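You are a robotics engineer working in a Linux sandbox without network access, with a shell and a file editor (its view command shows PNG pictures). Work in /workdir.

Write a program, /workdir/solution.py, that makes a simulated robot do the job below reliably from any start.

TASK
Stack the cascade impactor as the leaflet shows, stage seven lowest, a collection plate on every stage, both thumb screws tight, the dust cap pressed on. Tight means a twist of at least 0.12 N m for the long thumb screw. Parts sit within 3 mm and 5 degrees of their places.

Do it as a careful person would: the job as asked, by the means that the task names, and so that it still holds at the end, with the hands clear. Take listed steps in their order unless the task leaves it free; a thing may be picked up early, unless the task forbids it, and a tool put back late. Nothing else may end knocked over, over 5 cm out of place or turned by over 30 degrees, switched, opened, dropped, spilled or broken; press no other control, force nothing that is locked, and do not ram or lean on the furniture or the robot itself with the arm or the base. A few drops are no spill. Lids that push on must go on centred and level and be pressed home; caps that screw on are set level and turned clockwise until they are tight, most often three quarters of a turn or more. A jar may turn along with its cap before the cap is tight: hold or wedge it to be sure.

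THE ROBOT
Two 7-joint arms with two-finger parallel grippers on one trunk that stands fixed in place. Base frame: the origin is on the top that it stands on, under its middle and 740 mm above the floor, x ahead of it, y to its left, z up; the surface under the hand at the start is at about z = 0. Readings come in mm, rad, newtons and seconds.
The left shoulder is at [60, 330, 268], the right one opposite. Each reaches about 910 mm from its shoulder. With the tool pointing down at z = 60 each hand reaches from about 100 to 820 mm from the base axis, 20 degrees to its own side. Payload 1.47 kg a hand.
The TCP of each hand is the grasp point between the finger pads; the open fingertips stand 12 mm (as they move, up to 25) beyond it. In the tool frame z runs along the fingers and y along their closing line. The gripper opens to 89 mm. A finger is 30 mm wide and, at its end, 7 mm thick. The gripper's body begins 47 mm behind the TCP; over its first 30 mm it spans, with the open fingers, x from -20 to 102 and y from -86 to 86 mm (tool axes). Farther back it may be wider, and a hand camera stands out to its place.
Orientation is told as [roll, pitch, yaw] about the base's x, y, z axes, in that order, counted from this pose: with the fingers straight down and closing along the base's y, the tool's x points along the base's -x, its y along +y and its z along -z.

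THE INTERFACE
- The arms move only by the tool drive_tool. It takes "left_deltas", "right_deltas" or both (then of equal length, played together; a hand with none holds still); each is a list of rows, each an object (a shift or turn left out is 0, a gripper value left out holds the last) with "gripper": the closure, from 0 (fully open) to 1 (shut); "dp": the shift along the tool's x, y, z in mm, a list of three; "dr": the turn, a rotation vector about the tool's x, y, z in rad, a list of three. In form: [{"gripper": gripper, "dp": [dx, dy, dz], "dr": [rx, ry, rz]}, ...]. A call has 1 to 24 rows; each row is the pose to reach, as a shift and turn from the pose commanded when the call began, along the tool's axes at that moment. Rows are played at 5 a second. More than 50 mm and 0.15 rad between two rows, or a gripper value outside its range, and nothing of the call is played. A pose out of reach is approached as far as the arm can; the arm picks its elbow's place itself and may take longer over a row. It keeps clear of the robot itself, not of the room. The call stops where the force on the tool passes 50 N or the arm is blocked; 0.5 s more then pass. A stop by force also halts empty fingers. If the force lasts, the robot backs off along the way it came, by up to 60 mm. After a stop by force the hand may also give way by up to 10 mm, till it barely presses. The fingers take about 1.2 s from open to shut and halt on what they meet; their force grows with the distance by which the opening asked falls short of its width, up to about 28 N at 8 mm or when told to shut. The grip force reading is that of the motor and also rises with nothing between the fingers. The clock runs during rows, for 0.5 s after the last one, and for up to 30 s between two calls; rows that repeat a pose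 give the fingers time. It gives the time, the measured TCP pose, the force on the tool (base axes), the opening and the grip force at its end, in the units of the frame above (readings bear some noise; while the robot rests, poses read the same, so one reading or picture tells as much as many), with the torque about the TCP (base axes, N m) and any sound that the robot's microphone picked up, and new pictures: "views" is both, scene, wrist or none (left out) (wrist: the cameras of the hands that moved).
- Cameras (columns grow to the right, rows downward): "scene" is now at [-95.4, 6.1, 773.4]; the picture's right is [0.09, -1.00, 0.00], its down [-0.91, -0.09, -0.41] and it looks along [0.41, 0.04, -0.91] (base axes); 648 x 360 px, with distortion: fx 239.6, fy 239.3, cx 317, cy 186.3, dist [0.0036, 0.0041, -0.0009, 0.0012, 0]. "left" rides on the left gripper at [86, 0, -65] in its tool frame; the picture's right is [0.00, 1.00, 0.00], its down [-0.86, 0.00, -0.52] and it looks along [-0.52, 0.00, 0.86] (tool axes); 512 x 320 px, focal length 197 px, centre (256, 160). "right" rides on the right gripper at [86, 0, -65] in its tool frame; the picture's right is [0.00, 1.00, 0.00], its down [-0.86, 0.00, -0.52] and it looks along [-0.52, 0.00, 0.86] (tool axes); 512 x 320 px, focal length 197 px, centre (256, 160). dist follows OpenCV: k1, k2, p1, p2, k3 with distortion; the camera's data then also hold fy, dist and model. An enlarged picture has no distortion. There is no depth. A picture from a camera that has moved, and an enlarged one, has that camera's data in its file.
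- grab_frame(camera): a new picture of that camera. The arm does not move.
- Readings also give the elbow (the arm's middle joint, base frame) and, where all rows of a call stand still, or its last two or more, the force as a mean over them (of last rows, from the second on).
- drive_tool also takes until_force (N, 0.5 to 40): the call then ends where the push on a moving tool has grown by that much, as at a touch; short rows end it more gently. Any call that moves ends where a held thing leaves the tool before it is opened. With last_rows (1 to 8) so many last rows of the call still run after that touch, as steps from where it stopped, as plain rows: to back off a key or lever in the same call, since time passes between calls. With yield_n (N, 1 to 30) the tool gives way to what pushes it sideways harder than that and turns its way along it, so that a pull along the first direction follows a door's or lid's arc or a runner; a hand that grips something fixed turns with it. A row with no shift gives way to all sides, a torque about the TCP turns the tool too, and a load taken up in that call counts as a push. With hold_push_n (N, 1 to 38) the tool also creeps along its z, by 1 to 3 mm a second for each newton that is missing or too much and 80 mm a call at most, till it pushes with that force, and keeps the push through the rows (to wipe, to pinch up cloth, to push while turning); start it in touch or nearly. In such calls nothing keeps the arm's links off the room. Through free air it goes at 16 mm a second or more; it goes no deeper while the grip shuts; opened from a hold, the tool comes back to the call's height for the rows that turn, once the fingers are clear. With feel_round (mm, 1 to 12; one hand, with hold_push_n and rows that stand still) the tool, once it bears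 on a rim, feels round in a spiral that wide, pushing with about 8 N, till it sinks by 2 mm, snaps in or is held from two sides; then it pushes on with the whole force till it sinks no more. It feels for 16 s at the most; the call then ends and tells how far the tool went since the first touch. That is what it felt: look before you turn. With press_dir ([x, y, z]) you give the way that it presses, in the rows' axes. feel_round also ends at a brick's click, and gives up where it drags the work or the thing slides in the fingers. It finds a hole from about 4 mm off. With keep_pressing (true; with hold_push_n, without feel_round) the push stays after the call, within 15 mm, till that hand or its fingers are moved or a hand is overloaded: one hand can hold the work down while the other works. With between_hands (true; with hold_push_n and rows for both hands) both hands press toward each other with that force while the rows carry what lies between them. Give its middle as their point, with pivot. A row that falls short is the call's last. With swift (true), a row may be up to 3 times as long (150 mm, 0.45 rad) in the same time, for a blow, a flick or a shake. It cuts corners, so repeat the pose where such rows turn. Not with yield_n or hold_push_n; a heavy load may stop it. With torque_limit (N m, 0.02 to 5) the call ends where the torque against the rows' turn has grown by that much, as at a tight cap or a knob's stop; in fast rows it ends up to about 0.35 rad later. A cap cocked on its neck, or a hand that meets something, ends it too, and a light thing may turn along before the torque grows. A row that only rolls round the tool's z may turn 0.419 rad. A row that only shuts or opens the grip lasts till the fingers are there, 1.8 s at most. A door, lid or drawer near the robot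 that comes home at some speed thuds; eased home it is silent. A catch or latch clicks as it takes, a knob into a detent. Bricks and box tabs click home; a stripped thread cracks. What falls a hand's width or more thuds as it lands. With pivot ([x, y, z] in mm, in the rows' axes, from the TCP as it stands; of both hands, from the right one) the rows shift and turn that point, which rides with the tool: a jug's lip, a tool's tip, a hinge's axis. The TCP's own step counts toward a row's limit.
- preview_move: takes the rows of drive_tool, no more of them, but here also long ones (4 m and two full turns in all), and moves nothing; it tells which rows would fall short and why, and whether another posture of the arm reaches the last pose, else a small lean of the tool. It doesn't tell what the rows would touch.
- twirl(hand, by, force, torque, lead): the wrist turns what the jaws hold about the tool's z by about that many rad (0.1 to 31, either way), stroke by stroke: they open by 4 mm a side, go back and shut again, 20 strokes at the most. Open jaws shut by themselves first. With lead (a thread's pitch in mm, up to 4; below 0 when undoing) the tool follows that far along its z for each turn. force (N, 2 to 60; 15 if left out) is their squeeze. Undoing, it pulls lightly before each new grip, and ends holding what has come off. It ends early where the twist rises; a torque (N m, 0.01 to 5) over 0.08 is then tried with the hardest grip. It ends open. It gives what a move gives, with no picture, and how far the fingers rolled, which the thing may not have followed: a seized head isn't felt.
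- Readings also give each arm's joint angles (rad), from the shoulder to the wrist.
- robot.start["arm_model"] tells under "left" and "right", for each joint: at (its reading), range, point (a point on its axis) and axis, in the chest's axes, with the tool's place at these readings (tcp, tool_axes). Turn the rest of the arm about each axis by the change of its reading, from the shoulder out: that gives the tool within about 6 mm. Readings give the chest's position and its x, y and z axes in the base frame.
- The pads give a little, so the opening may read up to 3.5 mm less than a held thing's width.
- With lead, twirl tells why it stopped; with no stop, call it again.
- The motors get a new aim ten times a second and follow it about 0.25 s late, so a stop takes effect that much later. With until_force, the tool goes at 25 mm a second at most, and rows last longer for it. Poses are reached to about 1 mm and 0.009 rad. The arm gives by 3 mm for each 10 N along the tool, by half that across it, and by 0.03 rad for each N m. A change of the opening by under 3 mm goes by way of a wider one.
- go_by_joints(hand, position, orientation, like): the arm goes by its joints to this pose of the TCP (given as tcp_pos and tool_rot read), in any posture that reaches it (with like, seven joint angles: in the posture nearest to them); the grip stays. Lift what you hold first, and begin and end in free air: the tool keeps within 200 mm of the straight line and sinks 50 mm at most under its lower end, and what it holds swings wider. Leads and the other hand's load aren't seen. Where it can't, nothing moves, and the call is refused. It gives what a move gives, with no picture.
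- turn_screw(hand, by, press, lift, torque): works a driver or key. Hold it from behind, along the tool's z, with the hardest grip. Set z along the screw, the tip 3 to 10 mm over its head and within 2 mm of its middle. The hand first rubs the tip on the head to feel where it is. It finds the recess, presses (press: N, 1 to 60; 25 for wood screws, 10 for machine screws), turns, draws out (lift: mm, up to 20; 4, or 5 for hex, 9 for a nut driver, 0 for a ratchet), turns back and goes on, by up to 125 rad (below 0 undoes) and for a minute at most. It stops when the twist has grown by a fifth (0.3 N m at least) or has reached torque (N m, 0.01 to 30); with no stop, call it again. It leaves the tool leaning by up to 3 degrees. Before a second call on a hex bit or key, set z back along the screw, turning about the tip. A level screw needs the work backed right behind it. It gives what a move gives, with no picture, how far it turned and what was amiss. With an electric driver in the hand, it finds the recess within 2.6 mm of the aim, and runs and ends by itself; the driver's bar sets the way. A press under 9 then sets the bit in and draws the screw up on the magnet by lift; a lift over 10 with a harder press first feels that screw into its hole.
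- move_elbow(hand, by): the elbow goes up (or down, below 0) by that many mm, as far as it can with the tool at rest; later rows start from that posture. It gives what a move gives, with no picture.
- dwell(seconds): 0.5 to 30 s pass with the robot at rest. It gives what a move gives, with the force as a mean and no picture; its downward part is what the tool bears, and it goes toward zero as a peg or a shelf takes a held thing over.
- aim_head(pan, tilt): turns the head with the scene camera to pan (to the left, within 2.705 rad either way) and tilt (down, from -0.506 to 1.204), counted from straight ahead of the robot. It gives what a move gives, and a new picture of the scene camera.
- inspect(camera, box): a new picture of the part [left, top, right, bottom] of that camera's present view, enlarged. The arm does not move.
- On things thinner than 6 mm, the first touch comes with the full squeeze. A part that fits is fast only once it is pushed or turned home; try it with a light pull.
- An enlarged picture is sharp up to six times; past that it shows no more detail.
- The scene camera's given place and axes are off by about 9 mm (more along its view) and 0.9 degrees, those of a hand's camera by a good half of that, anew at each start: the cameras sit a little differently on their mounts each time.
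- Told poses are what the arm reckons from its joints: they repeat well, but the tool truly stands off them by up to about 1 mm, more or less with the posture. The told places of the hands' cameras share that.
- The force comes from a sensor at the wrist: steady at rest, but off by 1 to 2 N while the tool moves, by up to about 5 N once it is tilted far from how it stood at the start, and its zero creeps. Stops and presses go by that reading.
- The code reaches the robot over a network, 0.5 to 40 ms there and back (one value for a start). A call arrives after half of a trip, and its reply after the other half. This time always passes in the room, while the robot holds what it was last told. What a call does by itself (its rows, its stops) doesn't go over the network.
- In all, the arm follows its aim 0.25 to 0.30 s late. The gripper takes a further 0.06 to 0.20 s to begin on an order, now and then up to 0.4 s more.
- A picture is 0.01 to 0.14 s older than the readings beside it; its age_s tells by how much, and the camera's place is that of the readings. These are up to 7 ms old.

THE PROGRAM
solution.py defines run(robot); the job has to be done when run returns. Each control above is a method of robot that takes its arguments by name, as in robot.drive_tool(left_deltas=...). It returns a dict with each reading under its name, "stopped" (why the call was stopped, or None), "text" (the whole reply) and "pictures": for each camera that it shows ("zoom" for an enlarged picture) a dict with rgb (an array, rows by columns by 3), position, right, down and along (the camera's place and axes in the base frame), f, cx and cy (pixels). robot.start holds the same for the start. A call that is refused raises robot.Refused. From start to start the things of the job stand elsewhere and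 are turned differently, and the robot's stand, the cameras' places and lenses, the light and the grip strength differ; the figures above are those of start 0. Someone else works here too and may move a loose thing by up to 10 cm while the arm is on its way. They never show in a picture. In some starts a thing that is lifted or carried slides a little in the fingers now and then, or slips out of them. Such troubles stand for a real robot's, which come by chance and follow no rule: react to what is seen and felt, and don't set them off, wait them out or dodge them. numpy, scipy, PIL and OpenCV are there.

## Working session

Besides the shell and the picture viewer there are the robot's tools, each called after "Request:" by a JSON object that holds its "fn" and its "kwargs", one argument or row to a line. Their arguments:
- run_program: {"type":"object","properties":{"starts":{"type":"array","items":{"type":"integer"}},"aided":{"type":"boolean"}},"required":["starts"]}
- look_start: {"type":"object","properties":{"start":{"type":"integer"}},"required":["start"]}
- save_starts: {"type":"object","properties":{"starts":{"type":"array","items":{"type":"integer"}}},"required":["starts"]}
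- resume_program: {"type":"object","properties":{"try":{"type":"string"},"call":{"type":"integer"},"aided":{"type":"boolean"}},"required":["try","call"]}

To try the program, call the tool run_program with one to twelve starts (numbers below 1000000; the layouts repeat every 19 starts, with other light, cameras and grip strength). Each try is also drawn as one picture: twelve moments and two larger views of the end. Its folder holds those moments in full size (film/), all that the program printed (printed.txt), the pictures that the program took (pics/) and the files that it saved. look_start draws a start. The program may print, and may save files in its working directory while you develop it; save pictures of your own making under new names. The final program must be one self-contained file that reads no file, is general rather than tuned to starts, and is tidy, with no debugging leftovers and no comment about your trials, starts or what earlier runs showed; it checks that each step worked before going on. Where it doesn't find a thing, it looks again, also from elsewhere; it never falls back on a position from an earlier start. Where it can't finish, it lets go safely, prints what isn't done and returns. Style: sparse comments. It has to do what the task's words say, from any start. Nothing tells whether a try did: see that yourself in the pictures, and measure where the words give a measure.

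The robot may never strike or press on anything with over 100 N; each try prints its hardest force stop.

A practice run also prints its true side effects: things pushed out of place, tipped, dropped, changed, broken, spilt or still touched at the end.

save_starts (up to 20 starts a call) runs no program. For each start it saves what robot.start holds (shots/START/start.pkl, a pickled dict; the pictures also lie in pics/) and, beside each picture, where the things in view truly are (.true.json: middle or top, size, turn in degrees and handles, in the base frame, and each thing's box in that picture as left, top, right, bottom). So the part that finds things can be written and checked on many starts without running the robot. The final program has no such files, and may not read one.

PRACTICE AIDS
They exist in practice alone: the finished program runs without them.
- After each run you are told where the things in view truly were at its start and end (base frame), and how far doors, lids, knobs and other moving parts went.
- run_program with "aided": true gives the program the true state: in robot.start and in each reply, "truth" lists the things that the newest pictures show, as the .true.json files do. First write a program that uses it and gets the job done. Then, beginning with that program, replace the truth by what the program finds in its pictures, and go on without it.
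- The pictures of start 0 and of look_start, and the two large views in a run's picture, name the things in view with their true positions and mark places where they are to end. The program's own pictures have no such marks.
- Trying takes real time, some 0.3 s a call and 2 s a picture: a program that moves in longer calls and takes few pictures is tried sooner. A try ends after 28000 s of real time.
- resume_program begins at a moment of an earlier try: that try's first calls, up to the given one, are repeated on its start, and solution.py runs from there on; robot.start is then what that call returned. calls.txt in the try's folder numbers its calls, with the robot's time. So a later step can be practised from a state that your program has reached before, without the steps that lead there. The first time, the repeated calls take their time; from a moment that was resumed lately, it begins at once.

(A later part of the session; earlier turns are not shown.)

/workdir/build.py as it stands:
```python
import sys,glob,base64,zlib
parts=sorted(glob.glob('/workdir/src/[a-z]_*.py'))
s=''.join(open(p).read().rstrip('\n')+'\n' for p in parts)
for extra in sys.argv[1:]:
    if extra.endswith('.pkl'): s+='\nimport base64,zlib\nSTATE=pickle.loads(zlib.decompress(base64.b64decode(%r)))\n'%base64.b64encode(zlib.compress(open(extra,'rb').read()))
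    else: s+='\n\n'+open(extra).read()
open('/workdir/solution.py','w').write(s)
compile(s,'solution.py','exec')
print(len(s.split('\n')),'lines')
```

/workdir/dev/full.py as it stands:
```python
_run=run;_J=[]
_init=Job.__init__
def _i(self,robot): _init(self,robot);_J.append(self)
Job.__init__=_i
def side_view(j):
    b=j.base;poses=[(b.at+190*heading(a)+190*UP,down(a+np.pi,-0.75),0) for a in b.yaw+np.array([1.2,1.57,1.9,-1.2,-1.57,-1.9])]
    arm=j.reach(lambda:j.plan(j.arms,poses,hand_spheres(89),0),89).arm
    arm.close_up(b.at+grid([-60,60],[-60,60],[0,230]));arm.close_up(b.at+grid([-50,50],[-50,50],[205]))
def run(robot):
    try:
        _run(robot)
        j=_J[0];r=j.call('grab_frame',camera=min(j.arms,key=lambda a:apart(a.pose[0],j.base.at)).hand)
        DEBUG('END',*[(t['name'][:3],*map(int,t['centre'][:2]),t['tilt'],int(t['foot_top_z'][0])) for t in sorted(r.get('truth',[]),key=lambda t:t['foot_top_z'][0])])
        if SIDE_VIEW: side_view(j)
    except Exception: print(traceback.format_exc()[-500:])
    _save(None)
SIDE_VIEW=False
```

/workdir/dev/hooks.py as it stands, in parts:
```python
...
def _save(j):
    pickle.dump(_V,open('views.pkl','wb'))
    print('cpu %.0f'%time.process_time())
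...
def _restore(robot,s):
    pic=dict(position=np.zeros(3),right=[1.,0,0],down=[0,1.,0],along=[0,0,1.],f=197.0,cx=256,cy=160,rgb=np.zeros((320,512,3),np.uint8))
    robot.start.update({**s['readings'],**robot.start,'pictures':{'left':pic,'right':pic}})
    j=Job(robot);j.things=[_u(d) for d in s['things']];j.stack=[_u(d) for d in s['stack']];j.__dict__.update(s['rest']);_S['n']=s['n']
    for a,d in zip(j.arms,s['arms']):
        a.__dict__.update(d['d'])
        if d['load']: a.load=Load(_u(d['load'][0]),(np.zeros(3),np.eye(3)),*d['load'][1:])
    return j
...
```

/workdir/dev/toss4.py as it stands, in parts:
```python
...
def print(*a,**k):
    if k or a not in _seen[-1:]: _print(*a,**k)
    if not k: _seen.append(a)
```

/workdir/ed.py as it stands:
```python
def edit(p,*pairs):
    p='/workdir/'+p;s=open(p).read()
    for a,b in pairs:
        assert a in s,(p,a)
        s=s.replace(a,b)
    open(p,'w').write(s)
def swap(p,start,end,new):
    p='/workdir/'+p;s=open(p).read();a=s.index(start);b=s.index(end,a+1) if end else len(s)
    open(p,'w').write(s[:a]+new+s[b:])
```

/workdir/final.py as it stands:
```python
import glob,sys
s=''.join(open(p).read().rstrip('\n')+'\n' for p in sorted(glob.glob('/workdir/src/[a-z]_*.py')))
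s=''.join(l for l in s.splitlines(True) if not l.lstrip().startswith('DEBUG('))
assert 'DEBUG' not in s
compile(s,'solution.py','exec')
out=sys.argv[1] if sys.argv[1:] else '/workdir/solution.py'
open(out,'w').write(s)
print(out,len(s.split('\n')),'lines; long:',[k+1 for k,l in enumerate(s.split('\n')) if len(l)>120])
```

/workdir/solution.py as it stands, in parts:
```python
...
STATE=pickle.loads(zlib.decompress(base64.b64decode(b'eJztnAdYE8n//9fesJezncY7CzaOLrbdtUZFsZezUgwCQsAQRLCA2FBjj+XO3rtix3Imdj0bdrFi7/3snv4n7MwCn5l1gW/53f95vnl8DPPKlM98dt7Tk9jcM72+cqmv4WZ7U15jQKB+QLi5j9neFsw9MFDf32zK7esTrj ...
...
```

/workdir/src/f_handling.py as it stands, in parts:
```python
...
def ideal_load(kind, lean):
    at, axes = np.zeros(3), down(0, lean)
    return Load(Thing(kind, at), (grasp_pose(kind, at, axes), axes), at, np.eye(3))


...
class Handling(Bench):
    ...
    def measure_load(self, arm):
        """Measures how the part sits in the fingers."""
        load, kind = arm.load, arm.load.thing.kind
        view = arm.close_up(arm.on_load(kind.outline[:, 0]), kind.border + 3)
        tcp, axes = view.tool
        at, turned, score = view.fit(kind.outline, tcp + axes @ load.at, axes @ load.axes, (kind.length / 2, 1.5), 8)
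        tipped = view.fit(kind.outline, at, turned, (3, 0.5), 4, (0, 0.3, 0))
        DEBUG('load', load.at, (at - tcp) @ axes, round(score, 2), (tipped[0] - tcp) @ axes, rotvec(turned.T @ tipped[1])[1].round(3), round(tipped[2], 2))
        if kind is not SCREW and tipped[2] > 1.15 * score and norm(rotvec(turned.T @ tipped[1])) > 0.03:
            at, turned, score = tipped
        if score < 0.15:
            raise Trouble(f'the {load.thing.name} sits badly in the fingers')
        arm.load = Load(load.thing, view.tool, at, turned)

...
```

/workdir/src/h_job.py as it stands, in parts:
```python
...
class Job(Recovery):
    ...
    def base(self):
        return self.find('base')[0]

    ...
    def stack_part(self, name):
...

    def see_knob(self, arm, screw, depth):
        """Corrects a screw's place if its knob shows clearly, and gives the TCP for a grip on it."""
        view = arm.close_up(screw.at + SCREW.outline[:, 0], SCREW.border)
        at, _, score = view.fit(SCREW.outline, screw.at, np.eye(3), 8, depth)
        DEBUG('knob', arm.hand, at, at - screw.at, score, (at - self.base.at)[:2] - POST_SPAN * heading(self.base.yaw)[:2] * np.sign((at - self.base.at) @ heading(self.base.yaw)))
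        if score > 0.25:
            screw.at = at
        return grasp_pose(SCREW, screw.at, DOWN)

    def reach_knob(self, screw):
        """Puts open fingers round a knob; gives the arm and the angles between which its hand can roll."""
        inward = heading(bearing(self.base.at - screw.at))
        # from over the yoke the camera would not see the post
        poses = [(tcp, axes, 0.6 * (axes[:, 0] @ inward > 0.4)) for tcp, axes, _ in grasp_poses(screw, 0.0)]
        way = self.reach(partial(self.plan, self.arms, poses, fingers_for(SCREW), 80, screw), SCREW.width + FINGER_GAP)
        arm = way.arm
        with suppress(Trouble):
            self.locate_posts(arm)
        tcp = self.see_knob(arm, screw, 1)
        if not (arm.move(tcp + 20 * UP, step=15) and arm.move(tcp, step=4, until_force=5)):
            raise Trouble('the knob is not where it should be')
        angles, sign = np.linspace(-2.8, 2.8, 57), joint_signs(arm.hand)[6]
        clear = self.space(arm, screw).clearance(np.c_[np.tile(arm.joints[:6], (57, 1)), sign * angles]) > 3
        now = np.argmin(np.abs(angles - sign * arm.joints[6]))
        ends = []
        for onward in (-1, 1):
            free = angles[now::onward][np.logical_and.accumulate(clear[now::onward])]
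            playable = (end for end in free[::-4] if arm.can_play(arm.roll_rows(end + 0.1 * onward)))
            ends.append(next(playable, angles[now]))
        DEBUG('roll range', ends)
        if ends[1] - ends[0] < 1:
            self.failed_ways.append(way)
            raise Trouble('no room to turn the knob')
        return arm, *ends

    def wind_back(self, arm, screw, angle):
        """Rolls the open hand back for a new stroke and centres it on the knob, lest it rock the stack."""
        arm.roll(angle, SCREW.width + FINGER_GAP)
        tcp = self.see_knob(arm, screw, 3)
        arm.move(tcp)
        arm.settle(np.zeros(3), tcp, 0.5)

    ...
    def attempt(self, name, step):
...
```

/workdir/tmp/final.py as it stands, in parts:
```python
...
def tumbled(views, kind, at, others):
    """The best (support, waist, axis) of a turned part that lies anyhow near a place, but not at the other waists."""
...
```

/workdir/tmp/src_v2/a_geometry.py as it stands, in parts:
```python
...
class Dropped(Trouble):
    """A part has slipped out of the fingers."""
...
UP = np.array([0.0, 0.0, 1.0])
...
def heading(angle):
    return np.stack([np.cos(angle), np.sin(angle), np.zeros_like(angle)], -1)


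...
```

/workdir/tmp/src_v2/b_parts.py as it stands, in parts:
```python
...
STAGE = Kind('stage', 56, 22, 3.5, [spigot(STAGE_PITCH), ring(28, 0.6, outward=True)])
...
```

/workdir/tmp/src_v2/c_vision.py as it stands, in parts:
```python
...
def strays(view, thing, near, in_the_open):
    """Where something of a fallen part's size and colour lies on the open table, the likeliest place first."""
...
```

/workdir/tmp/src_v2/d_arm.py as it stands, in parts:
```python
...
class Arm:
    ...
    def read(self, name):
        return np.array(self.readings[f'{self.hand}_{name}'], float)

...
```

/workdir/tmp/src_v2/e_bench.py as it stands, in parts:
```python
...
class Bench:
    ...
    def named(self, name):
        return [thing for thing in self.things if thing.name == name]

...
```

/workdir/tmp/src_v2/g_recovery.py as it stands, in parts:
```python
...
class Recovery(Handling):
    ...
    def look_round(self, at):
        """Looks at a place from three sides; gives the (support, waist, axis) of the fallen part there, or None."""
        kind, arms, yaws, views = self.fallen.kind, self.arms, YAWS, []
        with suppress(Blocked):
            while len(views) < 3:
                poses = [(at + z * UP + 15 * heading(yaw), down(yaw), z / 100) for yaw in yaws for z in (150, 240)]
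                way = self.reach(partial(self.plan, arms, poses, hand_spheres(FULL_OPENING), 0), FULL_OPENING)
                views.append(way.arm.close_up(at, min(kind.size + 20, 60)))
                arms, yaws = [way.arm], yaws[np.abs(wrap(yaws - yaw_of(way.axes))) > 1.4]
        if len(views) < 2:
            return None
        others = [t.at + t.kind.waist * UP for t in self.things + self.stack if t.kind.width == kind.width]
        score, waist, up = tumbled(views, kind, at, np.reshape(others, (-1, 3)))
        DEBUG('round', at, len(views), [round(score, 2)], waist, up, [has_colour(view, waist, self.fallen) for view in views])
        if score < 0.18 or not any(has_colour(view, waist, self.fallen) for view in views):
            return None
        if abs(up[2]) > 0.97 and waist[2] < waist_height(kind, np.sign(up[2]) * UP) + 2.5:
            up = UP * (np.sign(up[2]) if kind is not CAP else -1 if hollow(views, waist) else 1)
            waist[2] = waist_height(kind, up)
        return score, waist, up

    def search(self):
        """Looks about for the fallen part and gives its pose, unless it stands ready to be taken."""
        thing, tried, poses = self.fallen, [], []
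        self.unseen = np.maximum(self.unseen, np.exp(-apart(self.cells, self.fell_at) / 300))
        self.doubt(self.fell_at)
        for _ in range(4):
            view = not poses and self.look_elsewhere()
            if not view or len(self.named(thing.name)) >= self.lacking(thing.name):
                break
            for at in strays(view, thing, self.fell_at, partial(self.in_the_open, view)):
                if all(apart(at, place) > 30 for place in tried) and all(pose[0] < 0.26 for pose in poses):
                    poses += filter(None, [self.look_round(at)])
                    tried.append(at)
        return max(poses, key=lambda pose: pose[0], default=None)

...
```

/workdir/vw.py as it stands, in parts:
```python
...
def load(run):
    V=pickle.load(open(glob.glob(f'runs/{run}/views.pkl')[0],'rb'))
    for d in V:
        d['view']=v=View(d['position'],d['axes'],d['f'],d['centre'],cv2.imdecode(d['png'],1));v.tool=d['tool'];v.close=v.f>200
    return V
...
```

View /workdir/tmp/m.png

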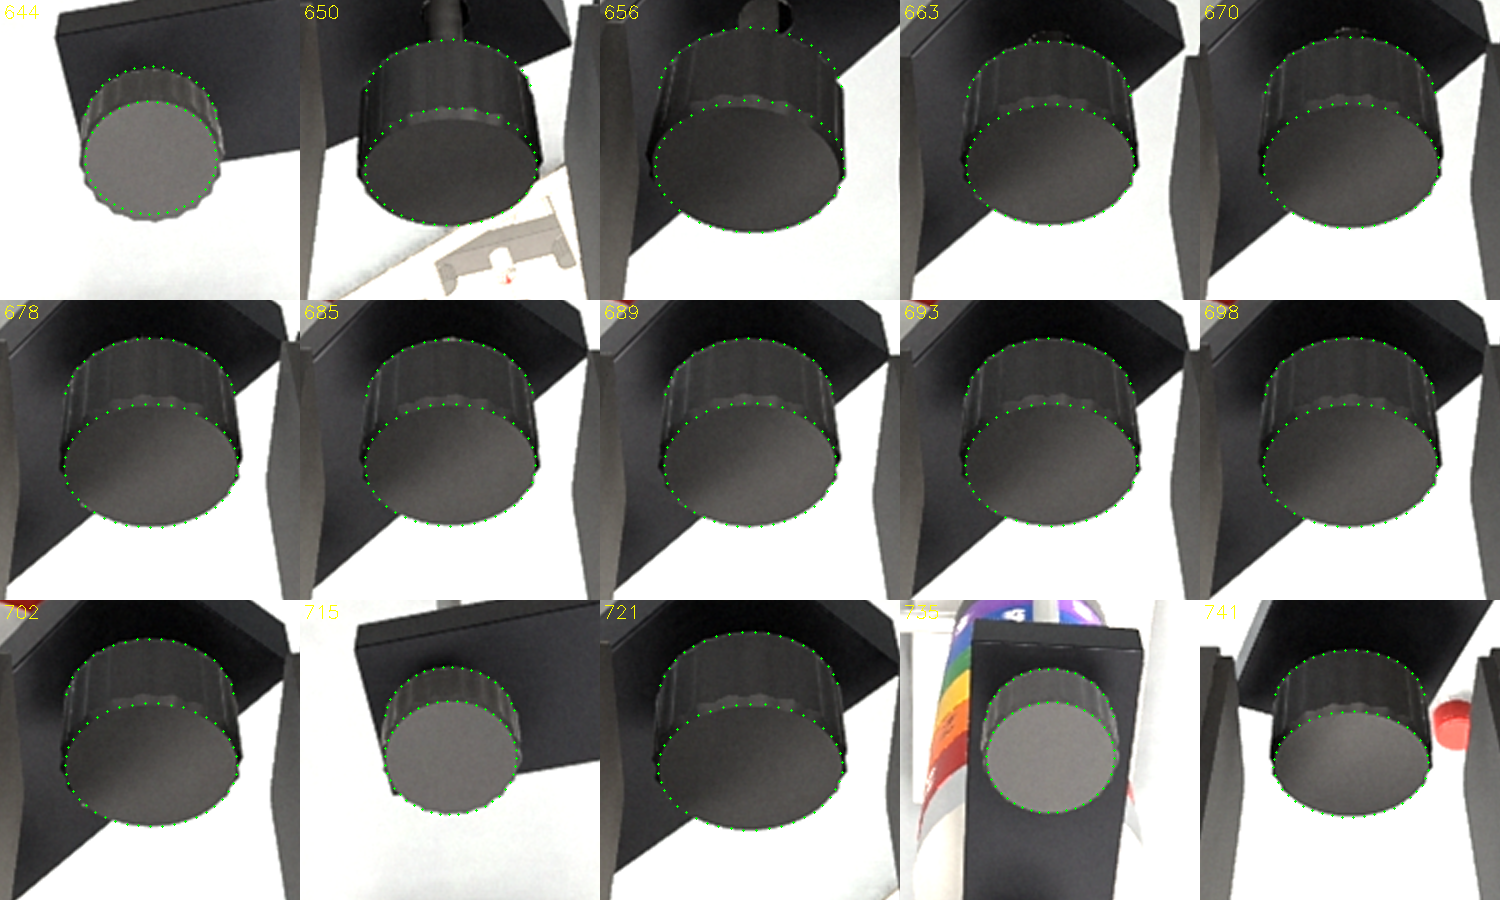

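```bash
cd /workdir; python3 - <<'E'
from ed import *
edit('src/h_job.py',("def see_knob(self, arm, screw, depth)","def see_knob(self, arm, screw)"),("np.eye(3), 8, depth)","np.eye(3), 8, 6)"),("self.see_knob(arm, screw, 1)","self.see_knob(arm, screw)"),("self.see_knob(arm, screw, 3)","self.see_knob(arm, screw)"))
import glob,re
for f in sorted(glob.glob('runs/0*/debug.txt')):
    L=open(f).read().split('\n');C={}
    for l in open(f.replace('debug','calls')):
        p=l.split()
        if p and p[0].isdigit(): C[int(p[0])]=(float(p[1]),p[3])
    g=None
    for i,l in enumerate(L):
        if ' grip True' in l: g=int(l.split()[0]);gi=i
        if ('TROUBLE' in l and ('slipped' in l or 'sits badly' in l)) and g:
            n=int(l.split()[0]);d=[x for x in L[gi:i] if 'DROPPED' in x];over=any(' over ' in x for x in L[gi:i])
            try: print(f[5:-10],n,l.split('TROUBLE')[1][-34:],'calls',n-g,'dt %.0f'%(C[n][0]-C[g][0]),C[n][1],'over' if over else '',d[0][d[0].index('['):] if d else '')
            except KeyError: pass
            g=None
E
```

```text
021_start100 643 he screw sits badly in the fingers calls 56 dt 49 inspect  
021_start105 518  screw the screw has slipped out calls 0 dt 0 drive_tool  
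021_start98 412  plate the plate has slipped out calls 1 dt 3 drive_tool  
021_start98 587  screw the screw has slipped out calls 0 dt 0 drive_tool  
026_start111 346 e the orange stage has slipped out calls 1 dt 2 drive_tool  [581.3 280.3  91.9]
026_start119 360 e the yellow stage has slipped out calls 1 dt 3 drive_tool  [ 91.4 146.5 140.7]
026_start122 508 ge the green stage has slipped out calls 1 dt 3 drive_tool  [360.3 183.9 140.9]
026_start122 863  yoke the yoke has slipped out calls 1 dt 2 drive_tool  [375.2 496.3  78.1]
027_start137 131 ge the black stage has slipped out calls 1 dt 3 drive_tool  [401.1 248.8 140. ]
027_start160 475 ge the green stage has slipped out calls 1 dt 2 drive_tool  [360.6 183.5  87.1]
029_start179 271 e the purple stage has slipped out calls 1 dt 2 drive_tool  [247.3 529.7  99.7]
029_start188 426 e the yellow stage has slipped out calls 1 dt 2 drive_tool  [ 12.  478.3 108.9]
029_start198 327  plate the plate has slipped out calls 2 dt 5 go_by_joints  [224.1 320.5 211.9]
029_start198 747  yoke the yoke has slipped out calls 1 dt 2 drive_tool  [351.4 385.4 110. ]
029_start198 778  yoke the yoke has slipped out calls 1 dt 3 drive_tool  [349.5 386.7 135.8]
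035_start212 684  screw the screw has slipped out calls 161 dt 198 drive_tool over [133.2  76.8 304.6]
035_start214 155 age the blue stage has slipped out calls 1 dt 2 drive_tool  [204.5 409.4 115.6]
035_start214 267 e the yellow stage has slipped out calls 1 dt 2 drive_tool  [ 91.2 148.7  94.2]
035_start214 398  yoke the yoke has slipped out calls 1 dt 2 drive_tool  [319.9  51.7  99.3]
035_start215 221 e the orange stage has slipped out calls 1 dt 2 drive_tool  [119.6 -58.2  90.5]
035_start215 445 he screw sits badly in the fingers calls 6 dt 10 inspect over 
035_start220 87 e the purple stage has slipped out calls 1 dt 3 drive_tool  [447.2 420.8 135.3]
035_start220 274  yoke the yoke has slipped out calls 1 dt 2 drive_tool  [412.1 190.5 101.4]
035_start220 455 he screw sits badly in the fingers calls 9 dt 16 inspect over 
035_start69 258  yoke the yoke has slipped out calls 1 dt 3 drive_tool  [556.5 236.2 134.4]
035_start69 457 he screw sits badly in the fingers calls 12 dt 18 inspect over 
035_start71 228 e the yellow stage has slipped out calls 1 dt 2 drive_tool  [  85.2 -168.4   92.2]
035_start73 391  screw the screw has slipped out calls 1 dt 2 drive_tool  [394.6  21.  127.9]
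035_start73 429 he screw sits badly in the fingers calls 8 dt 13 inspect over 
036_start210 158 le stage sits badly in the fingers calls 4 dt 5 inspect over 
036_start214 1053  screw the screw has slipped out calls 1 dt 2 drive_tool  [356.5 154.2 109.8]
036_start215 323  cone the cone has slipped out calls 1 dt 2 drive_tool  [282.   34.8  88.3]
036_start217 228 age the blue stage has slipped out calls 1 dt 2 drive_tool  [111.5 650.2 122.8]
036_start220 77 ge the black stage has slipped out calls 2 dt 5 go_by_joints  [318.  234.8 173.8]
036_start71 110 ge the black stage has slipped out calls 1 dt 2 drive_tool  [303.6 -85.4 127.3]
036_start71 552  screw the screw has slipped out calls 1 dt 2 drive_tool  [ 617.7 -380.5   97.9]
036_start71 696  cap the cap has slipped out calls 2 dt 7 go_by_joints  [ 253.3 -523.7  139.1]
036_start73 263  yoke the yoke has slipped out calls 1 dt 2 drive_tool  [317.3 471.8  98.7]
036_start73 381  screw the screw has slipped out calls 1 dt 2 drive_tool  [304.3 -14.1 134.4]
037_start225 593  screw the screw has slipped out calls 1 dt 2 drive_tool  [ -23.6 -111.3  256.3]
```

```bash
cd /workdir; for a in "217 560 760" "214 460 1060"; do set -- $a; echo == $1; awk -v a=$2 -v b=$3 '$1>=a && $1<=b' runs/036_start$1/debug.txt | grep -E "^[0-9]+ (round|righting|lay|dragged|grip|TROUBLE|FAILED)" | sed -E 's/ +/ /g' | cut -c1-130; done
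```

```text
== 217
569 grip True 23.5 27.9 [ 0.1 -0.3 0.4] [-0.24 -0.04 -0.42]
595 round [ 52.85 -97.92 8. ] 3 [0.19] [ 55.79 -80.14 11.97] [-0.9 -0.41 0.16] [True, True, True]
605 grip True 5.2 26.4 [-0.3 -0.4 0.3] [-0.05 -0.26 -0.21]
606 dragged shank [ 24.8 -24.4 0. ] [-0.5 -0.3 0.2] [ 0.04 -0.1 0.01]
617 round [ 80.59 -104.54 23.97] 3 [0.32] [ 82.18 -103. 11.33] [-0.91 -0.41 0.04] [True, True, True]
626 grip True 5.5 26.6 [-0.5 -0.4 0.3] [ 0.25 0.35 -0.11]
627 dragged shank [33.8 8.5 0. ] [-0.3 -0.6 0.1] [ 0.08 -0.06 0.01]
636 round [115.98 -94.5 23.33] 3 [0.3] [115.96 -94.62 11.63] [-0.91 -0.41 0.05] [True, True, True]
645 grip True 5.5 26.8 [-0.5 -0.6 0.3] [ 0.05 -0.24 -0.01]
646 dragged shank [33.5 9.1 0. ] [ 0.2 -0.5 -0.2] [ 0.08 -0.05 0.01]
657 round [149.46 -85.52 23.63] 3 [0.35] [149.27 -83.97 12.03] [-0.92 -0.4 0.05] [True, True, True]
668 grip True 5.5 26.7 [-0.2 -0.6 0.2] [ 0.13 0.08 -0.41]
669 dragged shank [34. 9.1 0. ] [-0.6 -0.2 0. ] [ 0.02 -0.12 0.01]
678 round [183.27 -74.87 24.03] 3 [0.28] [178.21 -63.65 11.28] [-0.95 -0.31 0.04] [True, True, False]
687 grip True 5.2 26.3 [-0.2 -0.6 -0.1] [-0.06 -0.3 -0.11]
688 dragged shank [34.7 0.5 -0. ] [-0.4 -0.6 0.3] [ 0.06 -0.05 0.02]
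697 round [212.91 -63.15 23.28] 3 [0.3] [213.26 -62.86 11.47] [-0.96 -0.28 0.03] [True, True, False]
706 grip True 5.5 26.5 [-0.1 -0.8 0. ] [ 0. -0.16 -0.41]
707 dragged shank [33.9 9.1 0. ] [-0.2 -0.8 0.3] [ 0.06 -0.07 0. ]
716 round [247.16 -53.76 23.47] 3 [0.29] [247.33 -53.93 11.23] [-0.97 -0.26 0.05] [True, False, True]
716 TROUBLE screw the screw does not stay upright
734 round [255.11 -40.01 8. ] 3 [0.29] [247.1 -53.83 11.85] [-0.97 -0.26 0.04] [True, False, True]
737 righting right 7.08 11 -0.25 -0.27 [0.86 0.11 0.04 2.55 0.22 0.7 0.45]
742 grip True 23.5 27.7 [ 0. -0.7 -0.1] [-0.02 0.12 -0.18]
745 lay out [289.87 70. 0. ] [ 1. -0. 0.06] 2.25 1.78
760 round [289.87 70. 12. ] 3 [0.29] [290.17 70.14 11.89] [1. 0.03 0.05] [True, True, True]
== 214
469 grip True 23.9 28.0 [ 0.2 -0.3 -0.2] [-0.02 -0.04 0.29]
493 round [ -8.16 -126.29 8. ] 3 [0.07] [ 26.81 -115.19 59.19] [-0.88 0.45 0.18] [False, False, False]
517 round [85.17 31.25 8. ] 3 [0.28] [83.32 24.9 11.82] [-0.23 0.97 0.08] [True, True, True]
517 TROUBLE screw no hand gets there
549 round [ 126.7 -784.84 8. ] 3 [0.12] [ 120.09 -751.21 12.53] [ 1. 0.02 -0.06] [False, False, False]
555 round [ 311.46 -745.61 8. ] 3 [0.12] [ 303.71 -751.01 31.99] [-0.01 -0.98 -0.22] [False, False, False]
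565 round [ 196.38 -740.85 8. ] 3 [0.12] [ 204.67 -750.99 37.73] [-0.01 -0.99 0.13] [False, False, False]
581 round [91.96 36.2 8. ] 3 [0.28] [83.14 24.76 11.84] [-0.23 0.97 0.06] [True, True, True]
581 TROUBLE screw no hand gets there
610 round [86.68 27.68 8. ] 3 [0.28] [83.26 24.75 11.95] [-0.22 0.97 0.06] [False, True, True]
620 grip True 5.6 27.0 [ 0.3 0.2 -0.3] [-0.25 0.03 -0.31]
621 dragged shank [0. 0. 0.] [ 0.2 0.1 -0.2] [-0.01 -0.01 0.02]
635 round [83.26 24.75 23.95] 3 [0.19] [77.87 22.98 11.53] [-0.27 0.96 0.04] [False, True, True]
644 grip True 5.6 26.9 [-0.5 -0.1 0.8] [ 0.02 0.12 -0.11]
645 dragged shank [ -9.1 -33.8 0. ] [-0.6 0.4 0.9] [-0.07 -0.12 0.01]
659 round [ 68.77 -10.82 23.53] 3 [0.14] [ 68.91 -10.05 12.58] [-0.27 0.96 0.09] [False, False, False]
682 round [68.92 -2.38 8. ] 3 [0.13] [ 64.35 -12.16 15.86] [-0.27 0.96 0.1 ] [False, False, True]
759 TROUBLE screw the screw is nowhere to be seen
787 round [72.74 -3.99 8. ] 3 [0.24] [ 69.22 -10.42 14.09] [-0.26 0.96 0.1 ] [False, False, True]
797 grip True 5.6 26.9 [-0.5 0.2 0.4] [-0.12 0.11 0.09]
798 dragged shank [ 9.7 34.1 -0. ] [-0.4 0.4 0.6] [-0.11 -0.06 0.01]
810 round [78.92 23.68 26.09] 3 [0.17] [79.36 23.42 11.6 ] [-0.27 0.96 0.05] [False, True, True]
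836 round [ 129.21 -783.52 8. ] 3 [0.15] [ 128.18 -759.72 16.8 ] [ 1. -0.01 0.03] [False, False, False]
842 round [ 308.57 -745.98 8. ] 3 [0.11] [ 305.01 -749.42 11.15] [1. 0. 0.04] [False, False, False]
848 round [ 198.07 -739.86 8. ] 3 [0.13] [ 197.02 -772.4 10.88] [0.01 0.99 0.12] [False, False, False]
864 round [87.72 30.91 8. ] 3 [0.29] [79.56 23.5 11.88] [-0.26 0.96 0.06] [True, True, True]
864 TROUBLE screw no hand gets there
897 round [ 124.91 -789.25 8. ] 3 [0.12] [ 133.97 -761.4 27.69] [-0.01 -0.99 -0.11] [False, False, False]
903 round [ 308.91 -745.78 8. ] 3 [0.11] [ 290.81 -763.53 32.66] [ 1. -0.01 -0.04] [False, False, False]
909 round [ 199.28 -742.99 8. ] 3 [0.11] [ 215.97 -754.51 25.81] [0. 0.97 0.23] [False, False, False]
926 round [88.92 28.67 8. ] 3 [0.28] [79.48 23.61 11.62] [-0.25 0.97 0.06] [False, True, True]
938 grip True 5.6 26.5 [-0.6 0.1 0.7] [ 0.16 -0.17 -0.31]
939 dragged shank [ -0.2 -34.8 0. ] [-0.6 0.4 0.5] [-0.09 -0.11 0.01]
956 round [ 79.28 -11.19 23.62] 3 [0.14] [85.9 -8.72 11.59] [-0.2 0.97 0.14] [True, True, True]
981 round [76.25 -2.69 8. ] 3 [0.2] [ 82.15 -11.92 23.86] [-0.24 0.97 0.1 ] [False, False, True]
991 grip True 5.6 26.3 [-0.4 0.3 0.6] [ 0.4 0.48 -0.01]
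992 dragged shank [ 8.7 -34.2 0. ] [-0.7 0. 0.5] [ 0. -0.1 0.02]
1007 round [ 90.85 -46.12 35.86] 3 [0.4] [ 90.33 -44.32 11.69] [-0.24 0.97 0.05] [True, True, False]
1014 righting left 5.63 11 -0.25 -0.26 [ 1.76 0.26 -0.28 2.35 0.15 0.8 0.03]
1020 grip True 23.6 28.2 [-0.5 0. 0.7] [ 0.54 -0.03 -0.32]
1024 lay out [349.87 154. 0. ] [ 1. -0. 0.06] 2.12 1.4
1044 round [349.87 154. 12. ] 3 [0.31] [349.66 154.09 12.56] [1. 0.03 0.06] [True, True, True]
1047 righting left 2.12 11 0.75 -0.76 [-0.25 0.59 0.65 2.07 -0.04 1.28 -2.65]
1052 grip True 23.6 27.9 [-0.2 -0.1 0.8] [-0.32 -0.17 -0.22]
1053 TROUBLE screw the screw has slipped out
```

```bash
cd /workdir; python3 - <<'E'
from ed import *
edit('src/g_recovery.py',
("""        thing, tried, poses = self.fallen, [], []
""","""        thing, tried, poses = self.fallen, [], []
        on_the_base = [base.at + end * heading(base.yaw) + 25 * UP for base in self.named('base') for end in (50, -50)]
"""),
("""        for _ in range(4):
            view = not poses""","""        for other_places in ([], on_the_base, [], []):
            view = not poses"""),
("for at in strays(view, thing, self.fell_at, partial(self.in_the_open, view)):","for at in [*strays(view, thing, self.fell_at, partial(self.in_the_open, view)), *other_places]:"))
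E
ls runs/036_start220/*.pkl; sed -n '/STATE/,$p' runs/036_start220/debug.txt | head -12 | cut -c1-200
cat > dev/res2.py <<'E'
def run(robot):
    j=_restore(robot,STATE)
    try:
        for a in j.arms: a.aim=a.pose
        t=j.named('black stage')[0];j.things.remove(t);a=j.arms[0];a.opening=0;a.load=ideal_load(STAGE,0);a.load.thing=t
        first=[1]
        def step():
            if first: first.pop();raise Dropped('x')
            j.stack_part('black stage')
        j.attempt('black stage',step)
        print('DONE')
    except Exception: print(traceback.format_exc()[-300:])
    _save(j)
E
python3 build.py dev/hooks.py $(ls runs/036_start220/state??.pkl | head -1) dev/res2.py
```

```text
runs/036_start220/state52.pkl
runs/036_start220/state634.pkl
runs/036_start220/views.pkl
52 STATE
58 seen black stage left [463.98 537.27   0.  ] ('black stage', array([466.13, 532.77,   0.58]), 0.54) cost 0.31 [-0.48  0.31  0.01  2.31 -0.    0.52  0.05]
62    * drive_tool left stopped in row 8 (left hand): the force on the tool changed by as much as was asked; the commanded pose now lies on the row's line, as far along as the tool got
62 grip False 0 0.2 [0.  0.  0.2] [ 0.81 -0.02 16.79]
70 seen black stage left [479.63 484.09   0.  ] ('black stage', array([479.82, 484.39,   0.32]), 0.54) cost 0.35 [-0.45  0.3   0.1   2.33 -0.06  0.51  0.74]
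75 grip True 55.3 25.7 [ 0.  -0.1  0.5] [-0.34  0.14 -0.31]
77 DROPPED go_by_joints left the black stage has slipped out [318.  234.8 173.8]
77 TROUBLE black stage the black stage has slipped out
84 review [318.15 235.19  34.  ] [320.66 231.94  34.43] 0.66 0.68 0.61
85 on top None
85 route 60 2 58 3
106 route 60 8 32 3
2441 lines
```

Request:
{"fn": "resume_program", "kwargs": {
  "try": "036_start220",
  "call": 77
}}

```text
start 220: the program ran to its end; ended at 360 s after 142 calls; force stops 0; side effects: none; picture: runs/039_start220/film.png
truly, at the start (base frame, mm): impactor base middle [322.0, 229.0, 38.0], turned -142.0 degrees; backup filter middle [134.0, 264.0, 5.0], turned 131.0 degrees; black jet stage middle [466.0, 532.0, 11.0], turned 74.0 degrees; collection plate middle [85.0, 149.0, 5.0], turned -168.0 degrees; purple jet stage middle [447.0, 420.0, 11.0], turned 39.0 degrees; collection plate middle [243.0, 297.0, 5.0], turned -28.0 degrees; blue jet stage middle [606.0, 255.0, 11.0], turned 163.0 degrees; collection plate middle [286.0, 56.0, 5.0], turned -122.0 degrees; green jet stage middle [474.0, 314.0, 11.0], turned -24.0 degrees; collection plate middle [356.0, -36.0, 5.0], turned -77.0 degrees; yellow jet stage middle [275.0, 391.0, 11.0], turned -127.0 degrees; collection plate middle [390.0, 36.0, 5.0], turned -94.0 degrees; orange jet stage middle [598.0, 491.0, 11.0], turned 7.0 degrees; collection plate middle [-48.0, 103.0, 5.0], turned -128.0 degrees; red jet stage middle [471.0, 121.0, 11.0], turned 117.0 degrees; collection plate middle [218.0, 100.0, 5.0], turned 22.0 degrees
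truly, at the end (base frame, mm): impactor base middle [322.0, 229.0, 38.0], turned -142.0 degrees; backup filter middle [134.0, 264.0, 5.0], turned 131.0 degrees; black jet stage middle [321.0, 231.0, 45.0], turned -146.0 degrees; collection plate middle [85.0, 149.0, 5.0], turned -168.0 degrees; purple jet stage middle [447.0, 420.0, 11.0], turned 39.0 degrees; collection plate middle [243.0, 297.0, 5.0], turned -28.0 degrees; blue jet stage middle [606.0, 255.0, 11.0], turned 163.0 degrees; collection plate middle [286.0, 56.0, 5.0], turned -122.0 degrees; green jet stage middle [474.0, 314.0, 11.0], turned -24.0 degrees; collection plate middle [356.0, -36.0, 5.0], turned -77.0 degrees; yellow jet stage middle [275.0, 391.0, 11.0], turned -127.0 degrees; collection plate middle [390.0, 36.0, 5.0], turned -94.0 degrees; orange jet stage middle [598.0, 491.0, 11.0], turned 7.0 degrees; collection plate middle [-48.0, 103.0, 5.0], turned -128.0 degrees; red jet stage middle [471.0, 121.0, 11.0], turned 117.0 degrees; collection plate middle [218.0, 100.0, 5.0], turned 22.0 degrees
black stage: x
black stage: the black stage has slipped out
DONE
cpu 101
```

```bash
cd /workdir; d=$(ls -d runs/039*); echo $d; grep -vE "stopped in row|route|poses" $d/debug.txt | sed -E 's/ +/ /g' | cut -c1-150 | head -60
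```

```text
runs/039_start220
52 TROUBLE black stage x
59 review [318.15 235.19 34. ] [320.89 231.87 34.54] 0.66 0.68 0.61
60 on top None
80 round [359.72 262.97 25. ] 3 [0.25] [320.75 231. 26.61] [0.05 0.05 1. ] [False, False, False]
86 round [281.61 200.53 25. ] 3 [0.36] [289.55 210.43 40.7 ] [-0.84 -0.54 0.01] [True, False, True]
91 righting right 2.29 35 0.5 -0.5 [ 1.89 0.58 -0.66 2.15 -0.03 0.15 0.83]
96 grip True 54.7 25.6 [ 0.2 -0.4 0.1] [ 0.15 -0.54 -0.43]
97 DROPPED drive_tool right the black stage has slipped out [284.2 207.1 116.1]
97 TROUBLE black stage the black stage has slipped out
106 review [321.16 232.11 34. ] [321.33 231.35 34.32] 0.66 0.66 0.6
107 on top None
129 round [360.12 262.27 25. ] 3 [0.26] [320.79 231.25 25.87] [0.03 0.03 1. ] [False, False, False]
135 round [281.07 201.02 25. ] 3 [0.34] [296.89 200.08 41.44] [-0.83 -0.55 -0. ] [True, True, True]
138 righting left 3.35 37 0.9 -0.5 [-0.25 -0.34 1.47 2.92 -0.93 0.69 2.62]
143 grip True 54.7 25.4 [0.1 0.5 0.6] [ 0.35 -0.21 0.01]
157 aside [256. -26. 0.] 1.13 1.23
168 round [256. -26. 12.] 3 [0.45] [254.67 -25.31 8.68] [-0.04 -0.01 1. ] [True, True, True]
173 seen black stage right [254.67 -25.31 0. ] ('black stage', array([255.27, -24.95, 0.1 ]), 0.54) cost 0.31 [ 0.98 0.09 0.02 2.64 -0. 0.41 -0.04]
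178 grip True 56.0 24.7 [-0.2 -0.2 0.5] [-0.04 -0.21 0.09]
182 over right 0.0 cost 0.80 [ 1.13 0.67 0.02 1.57 -0.01 0.9 0.1 ]
183 load [ 0.25 0. 25.2 ] [ 0.34 -0.41 24.81] 0.47 [ 0.32 -0.41 24.81] -0.0 0.47
184 locate [316.48 229.91 34. ] [3.89 1.85 0.16] 0.0 0.45
191 placed black stage gap 0.53 [0. 0. 0.4] [0.1 0.56 0.53] drift [0. 0.]
194 locate [320.37 231.76 34.16] [ 0.05 -0.01 0.22] 0.0 0.53
```

```bash
cd /workdir; python3 - <<'E'
from ed import *
edit('src/g_recovery.py',
("""        score, waist, up = tumbled(""","""        others += [base.at + z * UP for base in self.named('base') for z in range(15, 70, 10)]
        score, waist, up = tumbled("""))
E
python3 final.py tmp/final.py && python3 lint.py tmp/final.py | grep -v "unused local"; rm -rf tmp/src_v2; cp -r src tmp/src_v2; python3 build.py dev/hooks.py dev/full.py
```

```text
tmp/final.py 2338 lines; long: []
2443 lines
```

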